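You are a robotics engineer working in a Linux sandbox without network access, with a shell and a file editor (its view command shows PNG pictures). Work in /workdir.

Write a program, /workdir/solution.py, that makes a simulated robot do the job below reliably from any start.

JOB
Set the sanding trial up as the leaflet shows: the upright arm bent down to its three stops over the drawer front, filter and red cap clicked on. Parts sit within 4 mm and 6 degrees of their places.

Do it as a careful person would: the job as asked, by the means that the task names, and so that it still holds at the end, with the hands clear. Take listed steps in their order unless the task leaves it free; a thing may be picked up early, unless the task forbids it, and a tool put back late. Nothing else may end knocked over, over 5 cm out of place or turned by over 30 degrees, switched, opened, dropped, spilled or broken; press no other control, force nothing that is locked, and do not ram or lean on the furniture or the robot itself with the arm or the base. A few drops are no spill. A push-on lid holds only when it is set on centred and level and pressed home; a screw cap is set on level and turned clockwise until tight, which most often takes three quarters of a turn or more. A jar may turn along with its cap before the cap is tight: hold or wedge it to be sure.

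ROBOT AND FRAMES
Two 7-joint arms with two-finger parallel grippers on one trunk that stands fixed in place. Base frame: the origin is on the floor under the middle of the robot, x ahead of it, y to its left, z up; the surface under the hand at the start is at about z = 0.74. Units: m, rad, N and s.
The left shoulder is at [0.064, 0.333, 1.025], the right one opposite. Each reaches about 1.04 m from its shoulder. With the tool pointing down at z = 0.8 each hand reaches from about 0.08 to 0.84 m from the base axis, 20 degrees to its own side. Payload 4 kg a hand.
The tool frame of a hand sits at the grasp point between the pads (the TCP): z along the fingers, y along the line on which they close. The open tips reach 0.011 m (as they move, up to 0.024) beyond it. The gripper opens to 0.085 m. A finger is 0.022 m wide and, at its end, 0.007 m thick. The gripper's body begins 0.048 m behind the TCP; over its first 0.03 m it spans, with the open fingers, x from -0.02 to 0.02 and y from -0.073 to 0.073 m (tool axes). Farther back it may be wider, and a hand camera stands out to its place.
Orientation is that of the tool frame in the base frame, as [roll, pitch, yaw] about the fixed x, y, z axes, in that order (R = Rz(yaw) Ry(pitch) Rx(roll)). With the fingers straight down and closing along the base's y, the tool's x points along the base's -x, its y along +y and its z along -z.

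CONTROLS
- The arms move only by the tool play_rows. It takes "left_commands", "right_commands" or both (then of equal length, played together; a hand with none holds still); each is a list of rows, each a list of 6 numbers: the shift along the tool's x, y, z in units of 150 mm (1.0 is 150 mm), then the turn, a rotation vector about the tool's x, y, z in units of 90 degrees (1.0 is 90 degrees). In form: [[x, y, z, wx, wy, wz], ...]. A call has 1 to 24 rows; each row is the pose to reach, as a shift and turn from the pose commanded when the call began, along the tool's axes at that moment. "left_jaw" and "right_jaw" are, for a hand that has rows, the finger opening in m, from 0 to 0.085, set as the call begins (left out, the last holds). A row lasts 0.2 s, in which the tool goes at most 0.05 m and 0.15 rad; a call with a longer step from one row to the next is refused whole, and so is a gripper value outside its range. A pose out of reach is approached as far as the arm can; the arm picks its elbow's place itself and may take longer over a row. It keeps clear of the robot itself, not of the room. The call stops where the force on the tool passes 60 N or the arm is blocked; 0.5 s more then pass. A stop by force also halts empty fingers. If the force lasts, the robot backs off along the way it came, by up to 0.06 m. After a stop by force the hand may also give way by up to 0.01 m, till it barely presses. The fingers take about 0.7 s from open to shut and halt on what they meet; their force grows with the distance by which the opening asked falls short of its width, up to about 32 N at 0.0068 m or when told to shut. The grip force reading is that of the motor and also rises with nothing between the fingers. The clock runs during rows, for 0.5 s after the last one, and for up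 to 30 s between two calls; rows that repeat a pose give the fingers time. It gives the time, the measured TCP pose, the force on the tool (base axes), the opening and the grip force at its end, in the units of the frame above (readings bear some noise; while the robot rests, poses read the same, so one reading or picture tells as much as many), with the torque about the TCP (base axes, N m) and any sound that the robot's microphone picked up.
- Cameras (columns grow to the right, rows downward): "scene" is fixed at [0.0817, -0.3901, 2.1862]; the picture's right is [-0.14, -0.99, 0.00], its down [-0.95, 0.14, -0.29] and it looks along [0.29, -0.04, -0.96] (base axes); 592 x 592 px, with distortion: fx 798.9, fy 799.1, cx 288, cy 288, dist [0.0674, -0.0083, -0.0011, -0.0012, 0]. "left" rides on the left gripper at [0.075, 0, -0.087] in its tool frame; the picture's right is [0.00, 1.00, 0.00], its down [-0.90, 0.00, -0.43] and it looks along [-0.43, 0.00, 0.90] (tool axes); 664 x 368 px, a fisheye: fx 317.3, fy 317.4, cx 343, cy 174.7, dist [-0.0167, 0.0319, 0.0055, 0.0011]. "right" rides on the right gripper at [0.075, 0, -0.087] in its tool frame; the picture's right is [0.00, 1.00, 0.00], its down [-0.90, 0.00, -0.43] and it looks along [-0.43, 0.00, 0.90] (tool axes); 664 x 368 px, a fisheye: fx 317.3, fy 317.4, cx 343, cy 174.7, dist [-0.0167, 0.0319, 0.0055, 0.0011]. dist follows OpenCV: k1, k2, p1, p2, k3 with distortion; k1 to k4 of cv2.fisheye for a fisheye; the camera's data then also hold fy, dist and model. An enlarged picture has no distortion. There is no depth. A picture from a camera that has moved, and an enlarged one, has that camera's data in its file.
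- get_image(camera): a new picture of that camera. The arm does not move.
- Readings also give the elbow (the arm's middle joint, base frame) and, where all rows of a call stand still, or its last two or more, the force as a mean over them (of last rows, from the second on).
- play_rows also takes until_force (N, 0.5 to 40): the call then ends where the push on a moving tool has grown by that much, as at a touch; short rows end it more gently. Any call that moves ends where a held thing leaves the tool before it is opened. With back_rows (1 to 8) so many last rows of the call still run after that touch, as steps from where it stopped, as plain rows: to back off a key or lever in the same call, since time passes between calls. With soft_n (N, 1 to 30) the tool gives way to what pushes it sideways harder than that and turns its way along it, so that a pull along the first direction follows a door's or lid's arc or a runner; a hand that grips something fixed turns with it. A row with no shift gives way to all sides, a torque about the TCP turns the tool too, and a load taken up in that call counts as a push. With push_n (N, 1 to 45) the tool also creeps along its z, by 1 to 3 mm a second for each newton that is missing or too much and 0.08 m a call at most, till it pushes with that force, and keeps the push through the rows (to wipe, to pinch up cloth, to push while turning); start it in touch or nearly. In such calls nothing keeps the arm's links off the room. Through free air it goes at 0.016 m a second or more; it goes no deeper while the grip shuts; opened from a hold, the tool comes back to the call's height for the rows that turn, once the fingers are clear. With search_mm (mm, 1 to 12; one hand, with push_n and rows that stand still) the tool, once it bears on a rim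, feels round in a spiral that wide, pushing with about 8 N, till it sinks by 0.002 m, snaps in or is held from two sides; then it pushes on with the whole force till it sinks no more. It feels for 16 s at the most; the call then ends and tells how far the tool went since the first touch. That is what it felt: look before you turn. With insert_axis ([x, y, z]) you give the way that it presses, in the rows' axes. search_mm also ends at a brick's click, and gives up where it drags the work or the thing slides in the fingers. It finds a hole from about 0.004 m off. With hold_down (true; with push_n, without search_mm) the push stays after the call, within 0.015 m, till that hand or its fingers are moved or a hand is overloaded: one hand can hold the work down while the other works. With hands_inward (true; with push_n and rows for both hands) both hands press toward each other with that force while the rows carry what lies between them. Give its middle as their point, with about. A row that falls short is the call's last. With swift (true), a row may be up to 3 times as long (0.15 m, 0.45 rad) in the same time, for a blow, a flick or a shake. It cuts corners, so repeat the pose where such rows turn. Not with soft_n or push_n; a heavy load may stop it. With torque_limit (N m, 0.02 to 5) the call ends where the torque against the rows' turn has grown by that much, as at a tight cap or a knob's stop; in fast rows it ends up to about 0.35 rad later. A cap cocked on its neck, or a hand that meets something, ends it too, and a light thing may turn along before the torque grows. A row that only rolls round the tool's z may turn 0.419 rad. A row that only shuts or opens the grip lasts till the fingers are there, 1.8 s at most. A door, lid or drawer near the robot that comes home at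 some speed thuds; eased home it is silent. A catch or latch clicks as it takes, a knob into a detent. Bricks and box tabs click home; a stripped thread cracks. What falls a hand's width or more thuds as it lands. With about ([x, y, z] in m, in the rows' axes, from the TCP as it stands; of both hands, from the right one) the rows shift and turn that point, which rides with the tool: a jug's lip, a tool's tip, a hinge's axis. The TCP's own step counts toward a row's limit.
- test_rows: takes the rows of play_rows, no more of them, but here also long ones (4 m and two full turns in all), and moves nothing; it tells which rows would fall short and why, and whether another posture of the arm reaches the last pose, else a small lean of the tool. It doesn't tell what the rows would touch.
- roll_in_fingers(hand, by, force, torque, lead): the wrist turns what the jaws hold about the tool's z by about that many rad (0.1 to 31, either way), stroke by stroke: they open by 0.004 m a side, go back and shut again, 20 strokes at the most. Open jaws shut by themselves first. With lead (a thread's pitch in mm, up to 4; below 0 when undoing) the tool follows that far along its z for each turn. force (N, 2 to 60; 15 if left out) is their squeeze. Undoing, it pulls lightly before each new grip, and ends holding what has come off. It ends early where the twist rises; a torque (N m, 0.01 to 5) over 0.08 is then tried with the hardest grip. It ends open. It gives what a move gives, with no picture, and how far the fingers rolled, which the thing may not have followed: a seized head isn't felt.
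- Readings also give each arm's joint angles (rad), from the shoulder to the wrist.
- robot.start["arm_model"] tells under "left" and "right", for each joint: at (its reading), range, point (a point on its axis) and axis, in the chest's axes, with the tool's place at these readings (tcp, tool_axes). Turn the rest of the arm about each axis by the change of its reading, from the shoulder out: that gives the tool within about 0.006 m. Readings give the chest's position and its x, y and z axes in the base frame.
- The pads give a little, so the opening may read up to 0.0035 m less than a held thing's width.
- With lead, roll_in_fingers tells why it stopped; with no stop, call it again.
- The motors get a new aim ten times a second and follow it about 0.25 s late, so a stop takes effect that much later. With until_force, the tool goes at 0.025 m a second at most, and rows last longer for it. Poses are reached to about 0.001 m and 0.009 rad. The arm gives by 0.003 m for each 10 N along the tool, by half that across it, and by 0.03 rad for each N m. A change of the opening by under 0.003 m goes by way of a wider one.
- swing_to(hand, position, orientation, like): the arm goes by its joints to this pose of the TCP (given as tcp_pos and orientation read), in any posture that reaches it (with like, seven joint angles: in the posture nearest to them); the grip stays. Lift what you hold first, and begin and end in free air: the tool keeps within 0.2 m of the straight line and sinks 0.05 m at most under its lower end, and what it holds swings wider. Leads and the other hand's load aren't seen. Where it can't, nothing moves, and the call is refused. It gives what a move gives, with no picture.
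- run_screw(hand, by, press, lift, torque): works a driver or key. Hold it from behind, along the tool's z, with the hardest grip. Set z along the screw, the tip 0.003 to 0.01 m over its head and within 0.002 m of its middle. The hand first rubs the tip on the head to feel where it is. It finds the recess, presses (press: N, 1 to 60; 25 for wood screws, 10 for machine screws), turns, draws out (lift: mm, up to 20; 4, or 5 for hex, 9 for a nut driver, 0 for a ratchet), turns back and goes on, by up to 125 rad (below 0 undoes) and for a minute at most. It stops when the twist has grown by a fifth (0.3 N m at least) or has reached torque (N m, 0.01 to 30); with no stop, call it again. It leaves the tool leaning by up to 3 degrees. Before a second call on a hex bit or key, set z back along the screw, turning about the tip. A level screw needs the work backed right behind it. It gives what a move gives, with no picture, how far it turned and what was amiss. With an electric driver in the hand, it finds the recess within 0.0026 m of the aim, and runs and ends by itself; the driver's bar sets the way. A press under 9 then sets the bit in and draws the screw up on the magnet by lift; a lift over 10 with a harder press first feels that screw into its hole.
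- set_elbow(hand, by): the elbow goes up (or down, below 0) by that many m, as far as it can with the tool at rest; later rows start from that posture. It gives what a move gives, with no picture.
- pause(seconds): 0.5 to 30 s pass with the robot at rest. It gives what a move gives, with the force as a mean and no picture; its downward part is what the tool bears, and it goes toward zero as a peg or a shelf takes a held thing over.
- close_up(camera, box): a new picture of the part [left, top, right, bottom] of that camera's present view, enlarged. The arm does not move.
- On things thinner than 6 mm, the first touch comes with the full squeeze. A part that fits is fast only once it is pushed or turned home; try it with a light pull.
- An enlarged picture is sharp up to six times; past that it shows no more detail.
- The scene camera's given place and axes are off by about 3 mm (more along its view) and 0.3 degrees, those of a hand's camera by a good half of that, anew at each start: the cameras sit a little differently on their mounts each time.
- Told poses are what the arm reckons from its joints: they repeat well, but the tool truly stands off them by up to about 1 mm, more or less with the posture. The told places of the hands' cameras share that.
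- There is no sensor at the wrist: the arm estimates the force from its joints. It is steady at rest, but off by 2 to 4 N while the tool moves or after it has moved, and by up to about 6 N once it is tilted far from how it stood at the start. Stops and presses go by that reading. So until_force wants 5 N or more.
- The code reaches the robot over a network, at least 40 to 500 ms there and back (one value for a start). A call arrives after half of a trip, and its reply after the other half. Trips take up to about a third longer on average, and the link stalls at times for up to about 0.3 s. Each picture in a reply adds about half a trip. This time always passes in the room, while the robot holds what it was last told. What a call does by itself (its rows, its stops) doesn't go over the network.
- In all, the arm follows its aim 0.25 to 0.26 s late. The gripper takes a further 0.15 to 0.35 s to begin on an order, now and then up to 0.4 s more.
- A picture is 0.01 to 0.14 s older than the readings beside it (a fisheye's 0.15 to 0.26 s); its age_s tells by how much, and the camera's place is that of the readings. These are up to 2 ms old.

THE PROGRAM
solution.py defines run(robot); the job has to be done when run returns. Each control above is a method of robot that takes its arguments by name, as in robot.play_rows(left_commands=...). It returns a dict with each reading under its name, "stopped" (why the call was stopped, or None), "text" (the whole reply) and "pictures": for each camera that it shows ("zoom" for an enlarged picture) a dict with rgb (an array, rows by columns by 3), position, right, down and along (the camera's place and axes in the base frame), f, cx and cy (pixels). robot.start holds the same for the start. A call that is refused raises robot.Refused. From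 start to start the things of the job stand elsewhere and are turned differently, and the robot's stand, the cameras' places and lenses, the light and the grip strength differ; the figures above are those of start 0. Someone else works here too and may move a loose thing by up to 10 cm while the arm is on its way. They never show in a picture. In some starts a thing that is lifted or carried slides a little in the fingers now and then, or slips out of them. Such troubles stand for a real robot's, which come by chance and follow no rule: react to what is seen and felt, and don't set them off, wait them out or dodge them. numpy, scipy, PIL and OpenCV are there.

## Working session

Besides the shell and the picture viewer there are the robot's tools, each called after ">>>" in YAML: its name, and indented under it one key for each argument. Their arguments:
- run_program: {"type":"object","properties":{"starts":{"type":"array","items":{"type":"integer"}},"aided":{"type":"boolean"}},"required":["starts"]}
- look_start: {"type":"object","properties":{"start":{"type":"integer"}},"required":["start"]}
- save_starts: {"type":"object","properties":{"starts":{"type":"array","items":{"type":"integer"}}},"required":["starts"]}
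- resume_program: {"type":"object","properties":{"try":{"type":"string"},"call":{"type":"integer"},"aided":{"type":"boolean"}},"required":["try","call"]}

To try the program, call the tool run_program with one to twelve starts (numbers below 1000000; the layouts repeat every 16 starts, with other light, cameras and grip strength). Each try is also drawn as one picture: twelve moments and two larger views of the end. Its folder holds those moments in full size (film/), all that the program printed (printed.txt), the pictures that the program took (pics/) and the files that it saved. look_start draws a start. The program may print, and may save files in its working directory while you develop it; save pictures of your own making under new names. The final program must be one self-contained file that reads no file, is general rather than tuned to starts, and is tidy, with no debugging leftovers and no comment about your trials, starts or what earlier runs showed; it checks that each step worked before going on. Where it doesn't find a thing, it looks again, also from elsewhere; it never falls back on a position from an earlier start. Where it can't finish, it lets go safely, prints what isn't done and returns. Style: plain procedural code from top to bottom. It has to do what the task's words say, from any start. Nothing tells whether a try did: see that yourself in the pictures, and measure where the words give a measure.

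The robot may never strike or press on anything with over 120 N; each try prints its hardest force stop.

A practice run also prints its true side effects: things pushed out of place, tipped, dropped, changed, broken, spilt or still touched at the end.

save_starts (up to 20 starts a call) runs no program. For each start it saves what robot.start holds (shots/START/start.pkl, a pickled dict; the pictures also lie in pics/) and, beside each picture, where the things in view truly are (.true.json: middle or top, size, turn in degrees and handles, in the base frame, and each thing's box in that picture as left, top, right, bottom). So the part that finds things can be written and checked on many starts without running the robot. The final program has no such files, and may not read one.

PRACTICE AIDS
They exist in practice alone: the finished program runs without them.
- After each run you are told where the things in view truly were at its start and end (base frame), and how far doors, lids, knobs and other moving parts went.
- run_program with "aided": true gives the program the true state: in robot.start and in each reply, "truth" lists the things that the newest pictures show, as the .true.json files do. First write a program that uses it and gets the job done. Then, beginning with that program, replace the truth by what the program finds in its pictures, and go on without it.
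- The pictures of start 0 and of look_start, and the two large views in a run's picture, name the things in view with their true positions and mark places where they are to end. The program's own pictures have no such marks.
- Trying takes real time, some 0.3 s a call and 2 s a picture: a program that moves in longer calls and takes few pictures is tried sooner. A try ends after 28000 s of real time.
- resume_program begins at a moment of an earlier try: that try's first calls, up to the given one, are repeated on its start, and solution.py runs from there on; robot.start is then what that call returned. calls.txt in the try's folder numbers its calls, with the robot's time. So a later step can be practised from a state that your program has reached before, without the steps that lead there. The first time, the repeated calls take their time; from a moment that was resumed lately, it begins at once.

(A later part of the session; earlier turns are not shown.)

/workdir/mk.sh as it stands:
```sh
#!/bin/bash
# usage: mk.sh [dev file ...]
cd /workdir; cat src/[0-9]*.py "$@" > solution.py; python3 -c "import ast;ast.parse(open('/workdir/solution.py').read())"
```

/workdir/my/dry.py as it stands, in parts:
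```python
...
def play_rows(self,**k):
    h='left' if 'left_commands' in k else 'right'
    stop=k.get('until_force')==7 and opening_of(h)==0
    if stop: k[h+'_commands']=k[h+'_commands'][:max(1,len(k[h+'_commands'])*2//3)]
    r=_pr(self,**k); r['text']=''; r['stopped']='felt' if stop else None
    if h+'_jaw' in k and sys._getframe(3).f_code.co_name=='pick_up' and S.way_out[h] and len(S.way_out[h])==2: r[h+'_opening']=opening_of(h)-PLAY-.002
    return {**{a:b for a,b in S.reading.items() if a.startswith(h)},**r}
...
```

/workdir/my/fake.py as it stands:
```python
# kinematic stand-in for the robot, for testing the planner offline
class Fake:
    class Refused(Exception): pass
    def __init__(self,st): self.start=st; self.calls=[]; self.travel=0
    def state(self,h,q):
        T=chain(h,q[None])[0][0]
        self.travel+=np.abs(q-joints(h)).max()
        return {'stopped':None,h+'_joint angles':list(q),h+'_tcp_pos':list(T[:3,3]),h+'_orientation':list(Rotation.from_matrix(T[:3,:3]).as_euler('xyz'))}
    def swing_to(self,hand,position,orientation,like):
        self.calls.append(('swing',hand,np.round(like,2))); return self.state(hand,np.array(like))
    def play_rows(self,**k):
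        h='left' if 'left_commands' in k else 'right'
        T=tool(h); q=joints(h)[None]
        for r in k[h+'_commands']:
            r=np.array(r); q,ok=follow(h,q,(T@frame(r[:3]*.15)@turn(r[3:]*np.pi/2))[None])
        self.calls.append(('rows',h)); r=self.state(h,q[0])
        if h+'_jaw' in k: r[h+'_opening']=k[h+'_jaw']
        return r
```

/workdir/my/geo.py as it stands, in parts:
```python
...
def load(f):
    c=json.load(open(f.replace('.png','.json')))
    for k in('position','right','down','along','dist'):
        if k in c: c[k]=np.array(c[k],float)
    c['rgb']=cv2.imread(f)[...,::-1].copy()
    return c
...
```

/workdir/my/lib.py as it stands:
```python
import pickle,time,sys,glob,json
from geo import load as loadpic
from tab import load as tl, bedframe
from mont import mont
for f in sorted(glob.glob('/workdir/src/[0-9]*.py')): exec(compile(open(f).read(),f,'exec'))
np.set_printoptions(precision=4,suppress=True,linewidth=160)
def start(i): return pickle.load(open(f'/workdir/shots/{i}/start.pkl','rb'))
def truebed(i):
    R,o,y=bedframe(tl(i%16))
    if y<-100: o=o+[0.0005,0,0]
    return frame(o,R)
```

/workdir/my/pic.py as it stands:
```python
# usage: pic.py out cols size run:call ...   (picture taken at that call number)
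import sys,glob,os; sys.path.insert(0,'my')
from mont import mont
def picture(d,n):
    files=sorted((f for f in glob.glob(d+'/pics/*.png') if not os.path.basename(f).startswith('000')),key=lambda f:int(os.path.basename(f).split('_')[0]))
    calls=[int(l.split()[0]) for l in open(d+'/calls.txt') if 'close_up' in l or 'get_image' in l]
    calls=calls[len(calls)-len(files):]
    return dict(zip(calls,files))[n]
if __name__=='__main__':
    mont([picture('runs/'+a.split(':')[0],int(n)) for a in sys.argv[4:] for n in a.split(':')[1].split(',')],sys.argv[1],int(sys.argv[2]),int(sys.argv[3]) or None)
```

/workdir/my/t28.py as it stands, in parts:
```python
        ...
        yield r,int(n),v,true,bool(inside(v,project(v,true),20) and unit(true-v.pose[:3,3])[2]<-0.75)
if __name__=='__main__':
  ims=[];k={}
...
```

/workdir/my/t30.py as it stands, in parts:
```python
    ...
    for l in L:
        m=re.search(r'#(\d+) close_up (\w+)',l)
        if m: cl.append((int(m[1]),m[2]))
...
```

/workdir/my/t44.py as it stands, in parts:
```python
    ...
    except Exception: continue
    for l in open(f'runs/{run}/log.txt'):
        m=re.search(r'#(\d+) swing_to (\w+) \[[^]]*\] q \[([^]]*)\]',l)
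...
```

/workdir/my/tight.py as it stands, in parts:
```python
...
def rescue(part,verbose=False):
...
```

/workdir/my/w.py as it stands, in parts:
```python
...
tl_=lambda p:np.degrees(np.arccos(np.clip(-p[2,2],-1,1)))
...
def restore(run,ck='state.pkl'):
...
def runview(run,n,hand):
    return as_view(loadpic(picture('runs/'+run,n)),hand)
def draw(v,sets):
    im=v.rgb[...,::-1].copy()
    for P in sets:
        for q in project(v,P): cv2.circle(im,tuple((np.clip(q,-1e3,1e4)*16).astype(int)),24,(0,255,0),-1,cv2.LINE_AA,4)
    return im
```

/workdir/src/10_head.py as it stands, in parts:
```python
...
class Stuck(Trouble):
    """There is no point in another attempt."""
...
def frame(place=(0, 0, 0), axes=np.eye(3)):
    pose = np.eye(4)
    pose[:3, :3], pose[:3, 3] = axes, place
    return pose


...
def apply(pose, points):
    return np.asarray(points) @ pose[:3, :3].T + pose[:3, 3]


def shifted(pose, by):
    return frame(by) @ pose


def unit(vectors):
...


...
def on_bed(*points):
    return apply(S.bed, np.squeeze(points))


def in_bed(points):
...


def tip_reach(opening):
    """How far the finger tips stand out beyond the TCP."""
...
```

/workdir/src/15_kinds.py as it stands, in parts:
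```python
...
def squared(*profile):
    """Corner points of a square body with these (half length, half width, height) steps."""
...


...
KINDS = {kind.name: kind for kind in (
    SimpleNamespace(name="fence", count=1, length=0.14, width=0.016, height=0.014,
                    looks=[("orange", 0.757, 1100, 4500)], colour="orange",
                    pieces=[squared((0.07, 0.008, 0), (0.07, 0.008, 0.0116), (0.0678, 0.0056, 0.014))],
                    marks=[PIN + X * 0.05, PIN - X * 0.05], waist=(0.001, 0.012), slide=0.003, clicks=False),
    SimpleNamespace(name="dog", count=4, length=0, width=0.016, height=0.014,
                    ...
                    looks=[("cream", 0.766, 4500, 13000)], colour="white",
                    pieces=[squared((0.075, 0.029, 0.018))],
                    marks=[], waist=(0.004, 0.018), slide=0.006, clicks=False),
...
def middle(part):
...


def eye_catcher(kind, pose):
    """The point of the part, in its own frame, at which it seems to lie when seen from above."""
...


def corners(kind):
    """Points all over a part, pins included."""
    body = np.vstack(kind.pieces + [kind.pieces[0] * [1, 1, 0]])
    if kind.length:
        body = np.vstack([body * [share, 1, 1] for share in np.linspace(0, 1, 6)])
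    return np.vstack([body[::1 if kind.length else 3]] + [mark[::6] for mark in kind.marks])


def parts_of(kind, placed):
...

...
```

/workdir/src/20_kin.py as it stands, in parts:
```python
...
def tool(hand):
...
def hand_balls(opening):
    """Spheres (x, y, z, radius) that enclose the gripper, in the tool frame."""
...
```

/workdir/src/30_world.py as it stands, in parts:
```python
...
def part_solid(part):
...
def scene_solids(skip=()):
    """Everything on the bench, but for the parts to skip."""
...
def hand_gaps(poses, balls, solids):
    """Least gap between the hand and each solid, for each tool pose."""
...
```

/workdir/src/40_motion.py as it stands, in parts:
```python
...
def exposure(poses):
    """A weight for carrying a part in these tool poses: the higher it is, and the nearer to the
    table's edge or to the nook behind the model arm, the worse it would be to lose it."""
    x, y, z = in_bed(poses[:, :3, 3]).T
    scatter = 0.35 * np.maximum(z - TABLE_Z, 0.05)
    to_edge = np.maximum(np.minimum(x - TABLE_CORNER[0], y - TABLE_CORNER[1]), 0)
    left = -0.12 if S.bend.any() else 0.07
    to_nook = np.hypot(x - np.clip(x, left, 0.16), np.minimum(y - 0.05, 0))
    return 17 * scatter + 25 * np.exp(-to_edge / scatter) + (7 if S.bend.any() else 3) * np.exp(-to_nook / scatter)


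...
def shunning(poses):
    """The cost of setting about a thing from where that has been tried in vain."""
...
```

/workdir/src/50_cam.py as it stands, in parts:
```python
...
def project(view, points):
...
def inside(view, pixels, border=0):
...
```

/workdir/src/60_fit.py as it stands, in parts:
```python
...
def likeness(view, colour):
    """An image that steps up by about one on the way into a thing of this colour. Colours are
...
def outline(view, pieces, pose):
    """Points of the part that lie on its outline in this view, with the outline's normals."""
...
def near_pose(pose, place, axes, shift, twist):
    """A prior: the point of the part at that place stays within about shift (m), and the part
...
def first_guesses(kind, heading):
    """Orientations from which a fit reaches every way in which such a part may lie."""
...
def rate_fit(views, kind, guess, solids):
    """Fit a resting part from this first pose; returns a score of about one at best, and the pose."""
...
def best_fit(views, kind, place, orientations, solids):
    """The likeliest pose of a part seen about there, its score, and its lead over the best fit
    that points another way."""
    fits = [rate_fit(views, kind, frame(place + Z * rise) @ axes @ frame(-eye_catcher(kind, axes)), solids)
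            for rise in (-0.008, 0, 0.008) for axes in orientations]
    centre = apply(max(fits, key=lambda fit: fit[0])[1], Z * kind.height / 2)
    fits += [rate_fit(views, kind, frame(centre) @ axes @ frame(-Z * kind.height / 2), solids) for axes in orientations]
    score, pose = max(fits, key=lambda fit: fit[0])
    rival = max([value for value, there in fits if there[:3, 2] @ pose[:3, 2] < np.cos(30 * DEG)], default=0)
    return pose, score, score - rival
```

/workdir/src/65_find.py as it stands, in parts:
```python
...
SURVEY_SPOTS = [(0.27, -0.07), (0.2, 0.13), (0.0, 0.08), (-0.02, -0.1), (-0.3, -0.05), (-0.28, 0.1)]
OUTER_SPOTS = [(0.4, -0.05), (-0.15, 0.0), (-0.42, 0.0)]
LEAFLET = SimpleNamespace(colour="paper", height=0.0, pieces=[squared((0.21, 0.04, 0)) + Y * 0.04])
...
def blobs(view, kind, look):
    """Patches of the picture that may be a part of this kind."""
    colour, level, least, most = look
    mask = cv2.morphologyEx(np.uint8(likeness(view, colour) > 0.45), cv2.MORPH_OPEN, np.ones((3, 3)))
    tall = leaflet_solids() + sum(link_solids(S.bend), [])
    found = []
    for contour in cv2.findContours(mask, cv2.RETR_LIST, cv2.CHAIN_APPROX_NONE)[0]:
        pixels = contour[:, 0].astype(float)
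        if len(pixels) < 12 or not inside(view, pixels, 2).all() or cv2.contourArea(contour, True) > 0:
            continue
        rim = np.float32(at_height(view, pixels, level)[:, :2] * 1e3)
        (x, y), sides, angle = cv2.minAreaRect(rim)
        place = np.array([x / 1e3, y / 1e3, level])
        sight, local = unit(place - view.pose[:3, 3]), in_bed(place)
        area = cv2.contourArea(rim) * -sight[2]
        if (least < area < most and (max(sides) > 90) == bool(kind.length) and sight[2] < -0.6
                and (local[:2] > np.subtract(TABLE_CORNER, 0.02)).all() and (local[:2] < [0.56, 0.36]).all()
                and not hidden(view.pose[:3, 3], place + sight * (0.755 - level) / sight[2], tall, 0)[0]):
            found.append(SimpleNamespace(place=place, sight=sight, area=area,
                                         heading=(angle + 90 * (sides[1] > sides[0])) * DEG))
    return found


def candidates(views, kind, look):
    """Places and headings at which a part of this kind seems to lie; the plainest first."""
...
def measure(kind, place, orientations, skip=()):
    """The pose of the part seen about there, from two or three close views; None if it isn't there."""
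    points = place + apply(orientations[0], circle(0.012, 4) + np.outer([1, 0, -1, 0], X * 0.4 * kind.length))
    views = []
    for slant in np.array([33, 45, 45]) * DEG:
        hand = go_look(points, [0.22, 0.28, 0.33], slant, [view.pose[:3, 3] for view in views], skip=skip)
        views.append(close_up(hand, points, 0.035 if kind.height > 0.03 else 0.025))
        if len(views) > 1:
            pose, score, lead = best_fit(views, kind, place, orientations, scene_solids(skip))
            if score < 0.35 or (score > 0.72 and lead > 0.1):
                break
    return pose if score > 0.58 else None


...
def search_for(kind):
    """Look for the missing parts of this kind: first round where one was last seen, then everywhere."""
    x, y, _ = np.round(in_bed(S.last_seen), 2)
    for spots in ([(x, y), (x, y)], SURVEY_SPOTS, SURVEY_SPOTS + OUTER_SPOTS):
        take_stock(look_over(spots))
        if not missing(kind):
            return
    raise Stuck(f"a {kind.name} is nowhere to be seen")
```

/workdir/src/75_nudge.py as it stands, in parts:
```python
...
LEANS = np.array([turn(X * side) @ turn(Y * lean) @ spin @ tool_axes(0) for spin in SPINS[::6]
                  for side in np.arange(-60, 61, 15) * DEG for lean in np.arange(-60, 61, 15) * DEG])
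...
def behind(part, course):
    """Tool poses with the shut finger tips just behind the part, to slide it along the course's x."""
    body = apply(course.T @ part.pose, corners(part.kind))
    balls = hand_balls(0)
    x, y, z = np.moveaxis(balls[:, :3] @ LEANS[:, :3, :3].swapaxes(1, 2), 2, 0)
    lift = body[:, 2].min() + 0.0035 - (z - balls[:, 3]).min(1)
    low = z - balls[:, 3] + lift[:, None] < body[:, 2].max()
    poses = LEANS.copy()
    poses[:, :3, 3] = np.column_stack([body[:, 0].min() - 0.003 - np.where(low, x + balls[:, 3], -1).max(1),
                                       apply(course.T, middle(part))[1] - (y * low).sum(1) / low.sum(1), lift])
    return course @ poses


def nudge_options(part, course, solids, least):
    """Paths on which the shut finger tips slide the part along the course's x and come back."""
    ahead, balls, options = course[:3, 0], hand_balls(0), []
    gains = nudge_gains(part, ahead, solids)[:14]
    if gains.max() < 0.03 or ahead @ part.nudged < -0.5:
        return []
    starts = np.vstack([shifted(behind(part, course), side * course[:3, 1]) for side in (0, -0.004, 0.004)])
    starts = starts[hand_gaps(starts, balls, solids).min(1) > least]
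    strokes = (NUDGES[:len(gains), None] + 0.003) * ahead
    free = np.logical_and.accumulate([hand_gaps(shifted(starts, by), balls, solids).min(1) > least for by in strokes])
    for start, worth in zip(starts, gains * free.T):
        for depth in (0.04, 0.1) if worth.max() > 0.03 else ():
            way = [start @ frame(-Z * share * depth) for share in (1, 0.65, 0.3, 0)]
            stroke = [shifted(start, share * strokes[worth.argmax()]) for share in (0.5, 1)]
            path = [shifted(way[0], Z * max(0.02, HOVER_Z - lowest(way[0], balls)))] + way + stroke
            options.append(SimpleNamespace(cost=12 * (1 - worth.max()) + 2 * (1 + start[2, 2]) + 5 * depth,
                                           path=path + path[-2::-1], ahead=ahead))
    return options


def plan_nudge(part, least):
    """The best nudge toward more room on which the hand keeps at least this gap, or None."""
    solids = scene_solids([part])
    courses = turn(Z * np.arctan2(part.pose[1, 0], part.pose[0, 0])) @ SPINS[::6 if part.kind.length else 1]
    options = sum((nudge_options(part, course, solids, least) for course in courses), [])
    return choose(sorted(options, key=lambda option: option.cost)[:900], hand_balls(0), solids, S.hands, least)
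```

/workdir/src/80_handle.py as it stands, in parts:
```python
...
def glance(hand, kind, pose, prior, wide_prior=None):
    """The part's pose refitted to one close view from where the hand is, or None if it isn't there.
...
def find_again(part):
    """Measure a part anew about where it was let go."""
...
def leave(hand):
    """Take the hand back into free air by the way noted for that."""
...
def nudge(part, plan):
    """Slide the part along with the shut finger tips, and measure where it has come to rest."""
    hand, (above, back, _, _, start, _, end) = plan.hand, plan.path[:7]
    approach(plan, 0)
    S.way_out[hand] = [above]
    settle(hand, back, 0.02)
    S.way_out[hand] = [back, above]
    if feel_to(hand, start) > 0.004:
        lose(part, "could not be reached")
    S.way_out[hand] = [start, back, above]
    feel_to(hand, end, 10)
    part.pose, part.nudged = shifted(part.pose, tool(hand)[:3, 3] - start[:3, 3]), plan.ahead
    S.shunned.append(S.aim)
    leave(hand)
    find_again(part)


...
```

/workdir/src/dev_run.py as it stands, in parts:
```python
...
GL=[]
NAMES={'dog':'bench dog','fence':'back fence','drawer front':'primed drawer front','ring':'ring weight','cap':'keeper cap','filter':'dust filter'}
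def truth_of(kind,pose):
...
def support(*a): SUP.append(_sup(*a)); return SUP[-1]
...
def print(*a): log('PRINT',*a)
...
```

View /tmp/m.png

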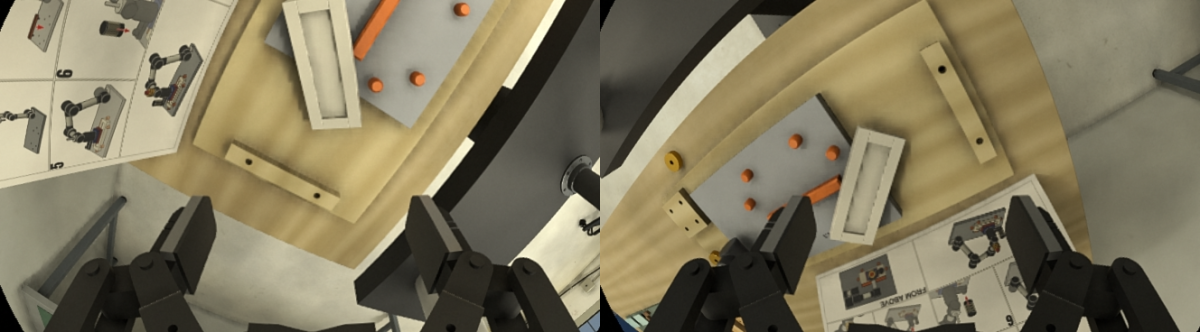

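```bash
cd /workdir && cat > my/t49.py <<'EOF'
exec(open('my/w.py').read())
run='017_start43'; cks=sorted(int(f[3:-4]) for f in os.listdir('runs/'+run) if f.startswith('ck_')); restore(run,f'ck_{cks[-1]}.pkl')
K=KINDS['drawer front']; S.parts=[p for p in S.parts if p.kind is not K]
V=[runview(run,n,'right') for n in(355,357,359)]
W=[runview(run,n,'right') for n in(351,353)]; (place,heading),=candidates(W,K,K.looks[0])[:1]; print(in_bed(place),np.degrees(heading))
top=K.pieces; box=[squared((0.075,0.029,0.018),(0.075,0.029,0))]; ims=[]
for name,pcs in(('top',top),('box',box)):
    K.pieces=pcs
    for n in(2,3):
        pose,sc,ld=best_fit(V[:n],K,place,first_guesses(K,heading),scene_solids())
        print(name,n,in_bed(apply(pose,Z*.009)).round(4),(pose[:3,2]@S.bed[:3,:3]).round(2),'%.2f %.2f'%(sc,ld))
    ims.append(np.hstack([cv2.resize(draw(v,[apply(pose,outline(v,K.pieces,pose)[0])]),(400,400)) for v in V]))
cv2.imwrite('/tmp/m.png',np.vstack(ims))
EOF
export OMP_NUM_THREADS=1; python3 my/t49.py
```

```text
[-0.1215  0.0431  0.766 ] 132.52880477905273
top 2 [-0.1305  0.0461  0.7678] [ 0.14 -0.46  0.88] 0.65 0.11
top 3 [-0.1301  0.0466  0.7678] [ 0.14 -0.46  0.88] 0.52 0.15
box 2 [-0.1268  0.0385  0.7876] [-0.33  0.05  0.94] 0.75 0.27
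box 3 [-0.1269  0.0384  0.7879] [-0.33  0.05  0.94] 0.63 0.20
```

View /tmp/m.png

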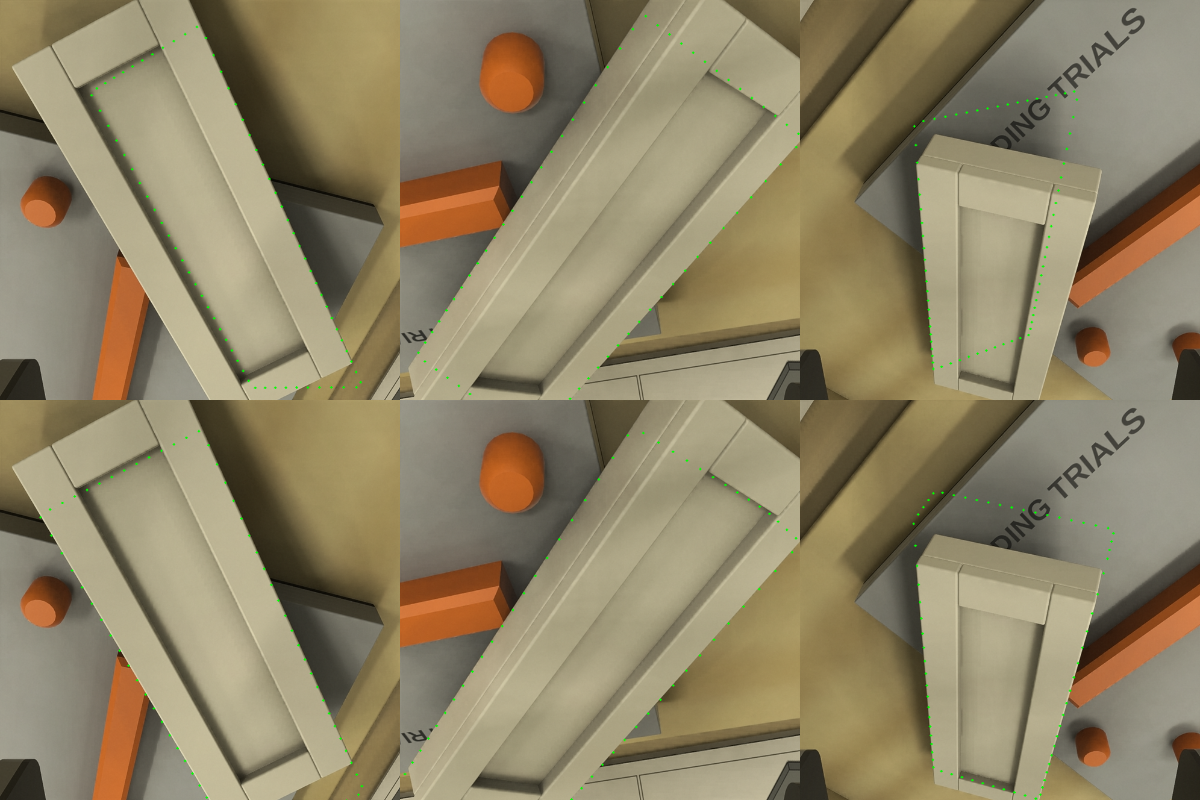

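```bash
cd /workdir && cat > my/t50.py <<'EOF'
exec(open('my/w.py').read())
import re
K=KINDS['drawer front']; top=K.pieces; box=[squared((0.075,0.029,0.018),(0.075,0.029,0))]
def cases(run,name):
    L=open(f'runs/{run}/log.txt').read().split('\n'); out=[]; ups=[]
    for i,l in enumerate(L):
        m=re.search(r'#(\d+) close_up (\w+)',l)
        if m: ups.append((int(m.group(1)),m.group(2)))
        m=re.search(r'FIT '+name+r' (\d) \[([^]]*)\] -> \[([^]]*)\] \[([^]]*)\] score (\S+)',l)
        if m:
            c=(ups[-int(m.group(1)):],np.array(m.group(2).split(),float),float(m.group(5)))
            if m.group(1)=='3': out[-1]=c
            else: out.append(c)
    return out
if __name__=='__main__' and len(sys.argv)>1:
  for run in sorted(os.path.basename(p) for p in glob.glob(f'runs/{sys.argv[1]}_start*')):
    cks=sorted(int(f[3:-4]) for f in os.listdir('runs/'+run) if f.startswith('ck_'))
    for ups,place,sc0 in cases(run,'drawer front'):
        if sc0<.3: continue
        later=[c for c in cks if c>=ups[-1][0]] or cks[-1:]; D=restore(run,f'ck_{later[0]}.pkl'); S.parts=[p for p in S.parts if p.kind is not K]
        T=[np.array(t['centre']) for t in D['truth'].values() if t['name']=='primed drawer front']
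        wide=[(int(a),b) for a,b in re.findall(r'#(\d+) get_image (left|right)',open(f'runs/{run}/log.txt').read()) if int(a)<ups[0][0]][-6:]
        place=on_bed(place); c=candidates([runview(run,*w) for w in wide],K,K.looks[0])
        if not c: continue
        heading=min(c,key=lambda x:np.linalg.norm(x[0]-place))[1]; V=[runview(run,*u) for u in ups]; o=f'{run[9:]} #{ups[0][0]} {len(V)}'
        for name,pcs in(('top',top),('box',box),('both',top+box)):
            K.pieces=pcs; pose,sc,ld=best_fit(V,K,place,first_guesses(K,heading),scene_solids()); m=apply(pose,Z*.009)
            e=min((m-t for t in T),key=np.linalg.norm)@pose[:3,:3]*1e3; o+=f' | {name} {sc:.2f} {e.round(1)} t{np.degrees(np.arccos(pose[2,2])):.0f}'
        K.pieces=top; print(re.sub(' +',' ',o),flush=True)
EOF
export OMP_NUM_THREADS=1 OPENBLAS_NUM_THREADS=1; python3 my/t50.py 017 > /tmp/a.txt 2>&1 & python3 my/t50.py 015 > /tmp/b.txt 2>&1; wait; cat /tmp/a.txt /tmp/b.txt
```

```text
40 #79 3 | top 0.37 [-385.2 120.7 -186.8] t56 | box 0.26 [-386. 183.1 -53.6] t19 | both 0.28 [-385.9 125.9 -183.2] t54
40 #107 2 | top 0.97 [-0.5 -1.1 0.5] t0 | box 0.61 [-0.2 -0.3 0.2] t0 | both 0.79 [-0.3 -1. 0.4] t0
41 #65 2 | top 0.74 [ 3. -0.8 0.9] t1 | box 0.80 [ 0.5 -1.1 0.3] t1 | both 0.83 [ 0.6 -1. 0.2] t0
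41 #285 3 | top 0.80 [-0. -0.3 0.1] t14 | box 0.83 [-0.1 -0.4 0.2] t15 | both 0.80 [ 0. -0.2 0.3] t14
42 #87 2 | top 0.93 [-0.1 0.8 0.4] t0 | box 0.63 [ 0.2 1.4 -1.8] t39 | both 0.87 [0.2 0.8 0.5] t0
43 #84 2 | top 0.78 [ 0.8 -1.3 -0.5] t0 | box 0.76 [ 0.6 -1.2 -0.4] t0 | both 0.77 [ 0.8 -1.2 -0.2] t0
43 #355 3 | top 0.52 [-13. 1.2 -21.2] t29 | box 0.63 [-14.5 0.3 0.6] t20 | both 0.43 [-12.5 1.2 -20.9] t29
43 #407 3 | top 0.46 [-13.8 1.4 -5. ] t14 | box 0.88 [1. 0.4 1.2] t19 | both 0.44 [-13.9 0.4 -1.3] t15
44 #82 3 | top 0.36 [-382.2 124.5 -184.5] t55 | box 0.25 [-398.8 227.9 40.6] t17 | both 0.29 [-389.2 128.5 -182.1] t53
44 #105 2 | top 0.83 [ 0.2 0.4 -0.2] t1 | box 0.76 [-0.4 0.6 -0.3] t1 | both 0.73 [-0.1 0.5 -0. ] t0
44 #494 2 | top 0.89 [-0.4 0.6 0.2] t0 | box 0.63 [-2.9 -0. 6.9] t20 | both 0.74 [-0.4 0.5 0.4] t0
45 #93 2 | top 0.92 [0.5 0.3 0.5] t1 | box 0.96 [0.2 0.1 0.4] t1 | both 0.88 [0.3 0.3 0.4] t0
46 #70 2 | top 0.82 [-0.8 1.1 0.1] t0 | box 0.58 [ 0.8 -1.7 0.8] t17 | both 0.77 [-0.6 1. 0.3] t0
47 #85 2 | top 0.93 [ 1. -0.8 0.2] t1 | box 0.78 [ 0.4 -0.9 0.1] t0 | both 0.81 [ 0.6 -0.8 0.2] t0
48 #71 2 | top 0.90 [ 1. -0.6 0.2] t0 | box 0.93 [ 0.9 -0.8 0.2] t1 | both 0.89 [ 0.9 -0.6 0.3] t0
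49 #95 2 | top 0.85 [ 0.1 -0.5 0.6] t0 | box 0.67 [-3.8 -0.7 0.2] t34 | both 0.70 [-1.6 -0.5 1.2] t0
50 #83 2 | top 0.94 [ 1. -0.3 0. ] t0 | box 0.79 [ 0.8 -0.2 -0. ] t1 | both 0.85 [ 0.9 -0.4 0.1] t0
50 #308 3 | top 0.49 [ -1.9 -2.5 -15. ] t34 | box 0.68 [-0.2 0.1 0.5] t19 | both 0.37 [ 0. -2.5 -15. ] t34
50 #335 2 | top 0.95 [-0. -0.4 -0.2] t18 | box 0.73 [-0.3 0.2 -0.2] t19 | both 0.79 [-0.1 -0.3 -0.2] t19
51 #88 2 | top 0.86 [0.6 0.6 0.1] t0 | box 0.66 [1.2 0.3 0. ] t1 | both 0.75 [0.6 0.5 0.2] t0
16 #74 2 | top 0.95 [ 1.6 -0.4 0.3] t0 | box 0.94 [ 1.5 -0.7 0.2] t1 | both 0.90 [ 1.5 -0.5 0.2] t0
17 #93 2 | top 0.84 [ 0.7 -0. -0.3] t0 | box 0.71 [ 0.3 0.1 -0.3] t34 | both 0.78 [ 0.7 -0.1 0. ] t0
17 #399 2 | top 0.97 [-0.2 -0.2 0.1] t11 | box 0.86 [-0.3 -0.1 0.2] t10 | both 0.91 [-0.3 -0.2 0.2] t11
18 #86 2 | top 0.97 [-0.2 -0.2 0.2] t0 | box 0.76 [-0.3 -0.1 0.1] t0 | both 0.86 [-0.2 -0.2 0.2] t0
19 #89 2 | top 0.97 [-0. -0.2 0.4] t0 | box 0.59 [ 0.1 -6.6 10.2] t21 | both 0.81 [ 0. -0.2 0.4] t0
20 #93 2 | top 0.98 [ 1.2 -0. 0.3] t0 | box 0.94 [ 0.9 -0.4 0.2] t1 | both 0.89 [ 1.1 -0.2 0.1] t0
21 #89 2 | top 0.90 [0.4 0.3 0. ] t0 | box 0.96 [ 0. 0.1 -0. ] t1 | both 0.88 [ 0.1 0.3 -0. ] t0
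21 #261 2 | top 0.98 [0. 0.1 0.3] t13 | box 0.66 [1.5 0.4 4.9] t9 | both 0.83 [0.1 0.1 0.4] t13
22 #70 2 | top 0.97 [0.9 0.4 0.4] t0 | box 0.93 [0.7 0.2 0.5] t1 | both 0.89 [0.8 0.4 0.4] t0
23 #76 2 | top 0.90 [-0.2 0.7 0.7] t0 | box 0.89 [-0.3 0.5 0.6] t1 | both 0.87 [-0.2 0.7 0.9] t0
24 #104 2 | top 0.94 [-0.1 -0.6 0.5] t0 | box 0.73 [ 0.1 -0.7 6.9] t19 | both 0.78 [ 0.2 -0.4 0.2] t0
24 #305 2 | top 0.96 [0.1 0.5 0.1] t12 | box 0.71 [-0.3 0.4 0.1] t12 | both 0.86 [0.2 0.5 0.3] t12
25 #64 3 | top 0.72 [ 2.2 -0.1 0.3] t1 | box 0.84 [ 0.6 -0.3 0.2] t1 | both 0.83 [ 0.7 -0.1 0.3] t0
26 #92 2 | top 0.84 [-1.1 0. -0.4] t1 | box 0.60 [-0.2 1. -2.5] t38 | both 0.78 [-0.8 -0. -0.1] t0
27 #85 2 | top 0.97 [-0. 0.3 0.3] t0 | box 0.82 [0.3 0.4 0.3] t0 | both 0.87 [0.2 0.3 0.3] t0
27 #328 2 | top 0.91 [ 0.2 -0.7 0.5] t20 | box 0.77 [-0.4 -0.4 0.6] t21 | both 0.77 [-0.3 -0.8 0.7] t20
```

```bash
cd /workdir && python3 - <<'EOF'
def sub(f,a,b):
    s=open(f).read(); assert s.count(a)==1,(f,a,s.count(a))
    open(f,'w').write(s.replace(a,b))
sub('src/60_fit.py','''    fits = [rate_fit(views, kind, frame(place + Z * rise) @ axes @ frame(-eye_catcher(kind, axes)), solids)
            for rise in (-0.008, 0, 0.008) for axes in orientations]
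    centre = apply(max(fits, key=lambda fit: fit[0])[1], Z * kind.height / 2)
    fits += [rate_fit(views, kind, frame(centre) @ axes @ frame(-Z * kind.height / 2), solids) for axes in orientations]
    score, pose = max(fits, key=lambda fit: fit[0])
''','''    fits = [rate_fit(views, kind, frame(place + Z * rise) @ axes @ frame(-eye_catcher(kind, axes)), solids)
            for rise in (-0.008, 0, 0.008) for axes in orientations]
    score, pose = max(fits, key=lambda fit: fit[0])
    shifts = [0 * Z]
    if kind.length and 0.3 < score < 0.72:
        shifts = [along * pose[:3, 0] + Z * rise for along in (-0.015, 0, 0.015) for rise in (0, 0.015)]
    about = frame(-Z * kind.height / 2)
    fits += [rate_fit(views, kind, frame(apply(pose, -about[:3, 3]) + shift) @ axes @ about, solids)
             for shift in shifts for axes in orientations]
    score, pose = max(fits, key=lambda fit: fit[0])
''')
sub('src/60_fit.py','''    about = frame(-Z * kind.height / 2)
    fits += [rate_fit(views, kind, frame(apply(pose, -about[:3, 3]) + shift) @ axes @ about, solids)
''','''    centre = apply(pose, Z * kind.height / 2)
    fits += [rate_fit(views, kind, frame(centre + shift) @ axes @ frame(-Z * kind.height / 2), solids)
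''')
sub('src/65_find.py','0.035 if kind.height > 0.03 else 0.025))','0.035 if max(kind.height, kind.width) > 0.04 else 0.025))')
sub('my/t50.py',"if sc0<.3: continue","if not .3<sc0<float(sys.argv[2]): continue")
EOF
export OMP_NUM_THREADS=1 OPENBLAS_NUM_THREADS=1; python3 my/t50.py 017 .76 > /tmp/a.txt 2>&1 & (python3 my/t50.py 016 .8;python3 my/t50.py 014 .8) > /tmp/b.txt 2>&1; wait; cat /tmp/a.txt /tmp/b.txt
```

```text
40 #79 3 | top 0.37 [-385.2 120.7 -186.8] t56 | box 0.26 [-386. 183.1 -53.6] t19 | both 0.28 [-385.9 125.9 -183.2] t54
41 #65 2 | top 0.74 [ 3. -0.8 0.9] t1 | box 0.80 [ 0.5 -1.1 0.3] t1 | both 0.83 [ 0.6 -1. 0.2] t0
43 #355 3 | top 0.79 [1.5 0.2 0. ] t18 | box 0.86 [1.5 0.3 0.5] t19 | both 0.80 [1.6 0.2 0.3] t18
43 #407 3 | top 0.73 [0.9 0.5 0.9] t18 | box 0.88 [1. 0.4 1.2] t19 | both 0.80 [1. 0.5 1. ] t18
44 #82 3 | top 0.36 [-386.1 124.1 -184.8] t55 | box 0.25 [-398.8 227.9 40.6] t17 | both 0.29 [-389.2 128.5 -182.1] t53
50 #308 3 | top 0.89 [ 0.2 0.2 -0.4] t18 | box 0.68 [-0.2 0.1 0.5] t19 | both 0.72 [-0.1 0.2 0.2] t18
29 #400 3 | top 0.62 [ 0.5 -0.1 0.8] t23 | box 0.85 [ 0.7 -0.1 0.9] t23 | both 0.75 [ 0.8 -0. 1. ] t23
34 #94 2 | top 0.79 [ 1.1 -0.1 -0.4] t0 | box 0.65 [ 1. -0.1 -0.2] t0 | both 0.73 [ 1. -0.2 0. ] t0
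37 #316 2 | top 0.79 [1. 0.3 0.8] t17 | box 0.94 [0. 0.1 0.8] t18 | both 0.80 [0.1 0.2 0.6] t17
4 #265 3 | top 0.61 [ 0.8 0.6 -7.7] t15 | box 0.89 [-0.1 0.4 -0. ] t33 | both 0.73 [-0.2 0.4 -0.1] t33
4 #298 2 | top 0.75 [ 0.9 -0.6 -7.7] t13 | box 0.93 [ 0.3 0.2 -0.1] t32 | both 0.72 [ 0.3 0.3 -0.1] t32
4 #328 2 | top 0.79 [ 1.2 -0.5 -6.6] t12 | box 0.92 [0.6 0.3 0.4] t31 | both 0.72 [0.5 0.4 0.4] t31
4 #349 3 | top 0.89 [-0.1 0.3 -0.4] t21 | box 0.86 [ 0.1 -0. -0.2] t23 | both 0.80 [ 0. 0.2 -0.4] t22
4 #393 3 | top 0.88 [-0.3 0.5 -0. ] t21 | box 0.85 [-0.1 0.2 0.2] t23 | both 0.79 [-0.2 0.5 0. ] t21
4 #432 3 | top 0.87 [-0.1 0.6 -0.4] t21 | box 0.86 [ 0.1 0.4 -0.2] t23 | both 0.79 [-0. 0.6 -0.3] t22
```

```bash
cd /workdir && cat > my/t51.py <<'EOF'
exec(open('my/w.py').read())
import re
K=KINDS['drawer front']; top=K.pieces; box=[squared((0.075,0.029,0.018),(0.075,0.029,0))]; rows=[]
for run in sorted(os.path.basename(p) for p in glob.glob(f'runs/{sys.argv[1]}_start*')):
    D=restore(run); GL=pickle.load(open(f'runs/{run}/glances.pkl','rb')); L=[l for l in open(f'runs/{run}/log.txt') if ' GLANCE ' in l or ' HOLD ' in l]
    first=True
    for (n,h,name,pose,res,T,op),l in zip(GL,L):
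        if name!='drawer front' or 'NONE' in l or 'err' not in l: continue
        err=np.array(re.search(r'err \[([^]]*)\]',l).group(1).split(),float); truth=apply(res,Z*.009)+T[:3,:3]@err*1e-3
        close_up=lambda *a:runview(run,n,h)
        if 'HOLD' in l:
            loose=np.cross(Z,T[:3,1]) if first else Z; first=False
            pinch=apply(T,Z*(tip_reach(op)-.004)); ac=unit(np.cross(T[:3,1],loose)); ax=np.column_stack([ac,T[:3,1],np.cross(ac,T[:3,1])])
            pr=near_pose(pose,pinch,ax,[.0002,.0003,.001],.012),near_pose(pose,pinch,ax,[.001,.0003,.003],[.01,.05,.01])
        else: first=True; pr=near_pose(pose,apply(pose,Z*.009),np.eye(3),[.01,.01,.0003],[.005,.005,.0125]),
        r=[float('HOLD' in l)]
        for pcs in (top,top+box):
            K.pieces=pcs; p=glance(h,K,pose,*pr)
            r+=[np.nan]*4 if p is None else [*((apply(p,Z*.009)-truth)@p[:3,:3]*1e3),support(runview(run,n,h),K,p)]
        K.pieces=top; rows.append(r)
R=np.array(rows); np.set_printoptions(precision=2,suppress=True)
for hold in (0,1):
    s=R[R[:,0]==hold]; print(hold,len(s),'rms',np.sqrt(np.nanmean(s[:,1:]**2,0)),'max',np.nanmax(abs(s[:,1:]),0),'min sup',np.nanmin(s[:,[4,8]],0),'none',np.isnan(s[:,[1,5]]).sum(0))
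EOF
export OMP_NUM_THREADS=1 OPENBLAS_NUM_THREADS=1; python3 my/t51.py '01[45]' > /tmp/a.txt 2>&1 & python3 my/t51.py '01[67]' > /tmp/b.txt 2>&1; wait; cat /tmp/a.txt /tmp/b.txt | tail -12
```

```text
0 66 rms [0.59 0.73 1.51 0.92 0.58 0.74 1.52 0.89] max [1.58 2.5  7.7  0.99 1.58 2.51 7.69 1.  ] min sup [0.46 0.45] none [0 0]
1 45 rms [0.58 0.58 0.92 0.81 0.55 0.61 0.86 0.83] max [1.4  2.4  2.1  0.9  1.41 2.35 1.81 0.92] min sup [0.47 0.54] none [0 0]
0 52 rms [0.79 0.8  0.45 0.93 0.81 0.79 0.51 0.9 ] max [1.9  1.99 1.5  0.99 1.86 1.89 1.45 0.99] min sup [0.67 0.71] none [0 0]
1 38 rms [0.65 0.58 0.81 0.78 0.65 0.62 0.79 0.81] max [1.81 1.4  1.9  0.91 1.81 1.45 1.83 0.92] min sup [0.48 0.58] none [0 0]
```

```bash
cd /workdir && python3 - <<'EOF'
def sub(f,a,b):
    s=open(f).read(); assert s.count(a)==1,(f,a,s.count(a))
    open(f,'w').write(s.replace(a,b))
sub('src/15_kinds.py',"pieces=[squared((0.075, 0.029, 0.018))],","pieces=[squared((0.075, 0.029, 0.018)), squared((0.075, 0.029, 0.018), (0.075, 0.029, 0))],")
sub('src/15_kinds.py',"body = np.vstack(kind.pieces + [kind.pieces[0] * [1, 1, 0]])","body = np.vstack(kind.pieces)")
sub('src/65_find.py','''    mask = cv2.morphologyEx(np.uint8(likeness(view, colour) > 0.45), cv2.MORPH_OPEN, np.ones((3, 3)))
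''','''    mask = np.uint8(likeness(view, colour) > 0.45)
    for part in S.parts:
        pixels = project(view, apply(part.pose, corners(part.kind)))
        if part.kind.colour == kind.colour and inside(view, pixels).any():
            hull = cv2.convexHull(np.int32(pixels.round()))
            cv2.polylines(cv2.fillConvexPoly(mask, hull, 0), [hull], True, 0, 3)
    mask = cv2.morphologyEx(mask, cv2.MORPH_OPEN, np.ones((3, 3)))
''')
sub('src/65_find.py','"""Patches of the picture that may be a part of this kind."""','"""Patches of the picture that may be a part of this kind, other than the known ones."""')
sub('src/65_find.py','''                and (local[:2] > np.subtract(TABLE_CORNER, 0.02)).all() and (local[:2] < [0.56, 0.36]).all()
''','''                and (local[:2] > np.subtract(TABLE_CORNER, 0.02)).all() and local[1] < (0.36 if local[0] < 0.56 else 0.06)
''')
sub('src/65_find.py','OUTER_SPOTS = [(0.4, -0.05), (-0.15, 0.0), (-0.42, 0.0)]','OUTER_SPOTS = [(-0.42, 0.0), (-0.15, 0.0), (0.4, -0.05), (0.4, 0.2), (0.65, -0.08)]')
sub('src/65_find.py','''            return
    raise Stuck(f"a {kind.name} is nowhere to be seen")''','''            return
    if not parts_of(kind, False):
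        raise Stuck(f"a {kind.name} is nowhere to be seen")''')
sub('src/40_motion.py','''table's edge or to the nook behind the model arm, the worse it would be to lose it."""''','''table's edge, the nook behind the model arm or the other kit, the worse it would be to lose it."""''')
sub('src/40_motion.py','''    return 17 * scatter + 25 * np.exp(-to_edge / scatter) + (7 if S.bend.any() else 3) * np.exp(-to_nook / scatter)
''','''    to_kit = np.hypot(np.maximum(0.35 - x, 0), np.maximum(0.08 - y, 0))
    hazards = (25, to_edge), (7 if S.bend.any() else 3, to_nook), (7, to_kit)
    return 17 * scatter + sum(weight * np.exp(-distance / scatter) for weight, distance in hazards)
''')
sub('src/75_nudge.py','''    balls = hand_balls(0)
    x, y, z = np.moveaxis(balls[:, :3] @ LEANS''','''    balls = hand_balls(0)
    balls = balls[balls[:, 3] < 0.01]
    x, y, z = np.moveaxis(balls[:, :3] @ LEANS''')
sub('src/75_nudge.py','''    starts = starts[hand_gaps(starts, balls, solids).min(1) > least]
''','''    starts = starts[hand_gaps(starts, balls, solids + [part_solid(part)]).min(1) > least]
''')
sub('src/75_nudge.py','''    options = sum((nudge_options(part, course, solids, least) for course in courses), [])
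''','''    options = [option for course in courses for option in nudge_options(part, course, solids, least)
               if not np.any(shunning(option.path[0][None]))]
''')
sub('src/80_handle.py','''    part.pose, part.nudged = shifted(part.pose, tool(hand)[:3, 3] - start[:3, 3]), plan.ahead
    S.shunned.append(S.aim)
    leave(hand)
    find_again(part)
''','''    before = middle(part)
    part.pose, part.nudged = shifted(part.pose, tool(hand)[:3, 3] - start[:3, 3]), plan.ahead
    leave(hand)
    find_again(part)
    if (middle(part) - before) @ plan.ahead < 0.005:
        S.shunned.append(above)
''')
EOF
cat > my/t52.py <<'EOF'
exec(open('my/tight.py').read())
restore('017_start40','ck_279.pkl'); S.busy=None; part=parts_of(KINDS['dog'],False)[0]; part.nudged=0*X
c=plan_nudge(part,CLEAR); print(c and (tl_(c.path[4]).round(),c.path[4][:3,2]@S.bed[:3,:3],in_bed(apply(c.path[4],Z*tip_reach(0))),c.ahead@S.bed[:3,:3]))
print(rescue(part))
EOF
export OMP_NUM_THREADS=1 OPENBLAS_NUM_THREADS=1; ls runs/017_start40 | grep ck_27; python3 my/t52.py; for s in 43 49 44 50; do grep -h -B8 "not between" runs/017_start$s/log.txt | grep "PICK\|GLANCE\|FEEL\|_jaw" | sed -E 's/^\[[^]]*\]//' | cut -c1-165; done
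```

```text
ck_279.pkl
(np.float64(52.0), array([-0.5573,  0.5607, -0.6124]), array([ 0.162 , -0.0172,  0.7662]), array([-0.1035, -0.9946,  0.    ]))
('ok', 1, '(.161,-.053,114) >(.160,-.063,114) t52 askew1 28s')
   GLANCE fence  tool [-0.3  0.1 -0.4] rot [-0.1 -0.  -0. ] sup far 0.89 near 0.89 err [-0.4 -0.1 -0.2] tilt -0
   FEEL short 1.4
 #150 play_rows left n1 {'left_jaw': 0.007000000000000001} at [-0.0875  0.0403  0.8463] F [1.8, 2.4, -2.0] open 0.0184 grip 28.3   1.6s
 #151 play_rows left n1 {'left_jaw': 0.023} at [-0.0874  0.0404  0.8465] F [2.0, 2.5, -2.2] open 0.0232 grip 0.0   1.2s
   GLANCE fence  tool [-0.2  0.3  0.1] rot [-0.1 -0.  -0. ] sup far 0.69 near 0.69 err [ 0.9 -0.2 -0.2] tilt 0
   FEEL short 0.5
 #231 play_rows left n1 {'left_jaw': 0.007000000000000022} at [-0.1117  0.0654  0.8308] F [-1.7, -2.0, 0.5] open 0.0189 grip 20.9   1.7s
 #232 play_rows left n1 {'left_jaw': 0.02300000000000002} at [-0.1114  0.0643  0.8309] F [-1.5, -1.7, -0.3] open 0.0237 grip 0.1   1.4s
   GLANCE fence  tool [-0.7 -0.5  0.4] rot [-0.1  0.  -0.1] sup far 0.64 near 0.65 err [ 0.9 -1.5  0.4] tilt 0
   FEEL short 0.8
 #166 play_rows left n1 {'left_jaw': 0.007000000000000001} at [-0.1     0.0697  0.8559] F [0.3, -1.1, 0.7] open 0.0188 grip 32.8   1.5s
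 #167 play_rows left n1 {'left_jaw': 0.023} at [-0.1001  0.0697  0.8559] F [0.2, -1.1, 0.5] open 0.0231 grip 0.1   1.1s
   GLANCE dog  tool [-0.2  0.9 -0. ] rot [0. 0. 0.] sup far 0.71 near 0.71 err [ 1.4 -0.1  0.9] tilt -1
   FEEL short 0.6
 #413 play_rows right n1 {'right_jaw': 0.005000000000000001} at [-0.1647 -0.0564  0.7914] F [0.3, -1.3, 7.9] open 0.0 grip 12.1   3.6s
 #414 play_rows right n1 {'right_jaw': 0.023} at [-0.1646 -0.0565  0.7917] F [-0.9, -1.0, 0.8] open 0.0228 grip 0.1   2.8s
```

```bash
cd /workdir && ./mk.sh && cat > my/t53.py <<'EOF'
import pickle,glob,re,numpy as np
rows=[]
for run in sorted(glob.glob('runs/01[3-7]_start*')):
    try: GL=pickle.load(open(run+'/glances.pkl','rb'))
    except Exception: continue
    txt=open(run+'/log.txt').read()
    for n,h,name,pose,res,T,op in GL:
        if name!='fence' or op<.02: continue
        m=re.search(r'#%d close_up.*\n.*GLANCE.*\n(?:.*play_rows.*\n)+.*FEEL.*\n.*_jaw.* open (\S+)'%n,txt)
        if not m: continue
        y=T[:3,1]@res[:3,:3]; roll=np.degrees(np.arctan2(y[2],y[1])); roll=(roll+45)%90-45
        rows.append((abs(res[2,0])>.9,abs(roll),float(m.group(1))*1e3))
for up in (0,1):
    print('standing' if up else 'lying',sorted((round(r),round(w,1)) for u,r,w in rows if u==up and r>2),'n straight',[round(w,1) for u,r,w in rows if u==up and r<=2 and w>16.6],sum(u==up and r<=2 for u,r,w in rows))
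EOF
python3 my/t53.py
```

```text
lying [(6, 14.0), (6, 14.4), (6, 15.8), (6, 16.0), (6, 16.1), (6, 16.4), (6, 16.4), (6, 16.8), (6, 16.8), (11, 13.9), (16, 13.9), (16, 16.8), (16, 17.2), (16, 17.3), (17, 16.7), (34, 19.5), (34, 19.5), (34, 19.6), (45, 19.5)] n straight [] 62
standing [(6, 16.0), (6, 16.0), (6, 16.3), (6, 16.3), (6, 17.1), (7, 16.0), (11, 16.0), (16, 15.9), (16, 16.0), (16, 16.3), (16, 18.4), (16, 18.5), (16, 18.7), (16, 18.8), (16, 18.9), (45, 19.5)] n straight [] 19
```

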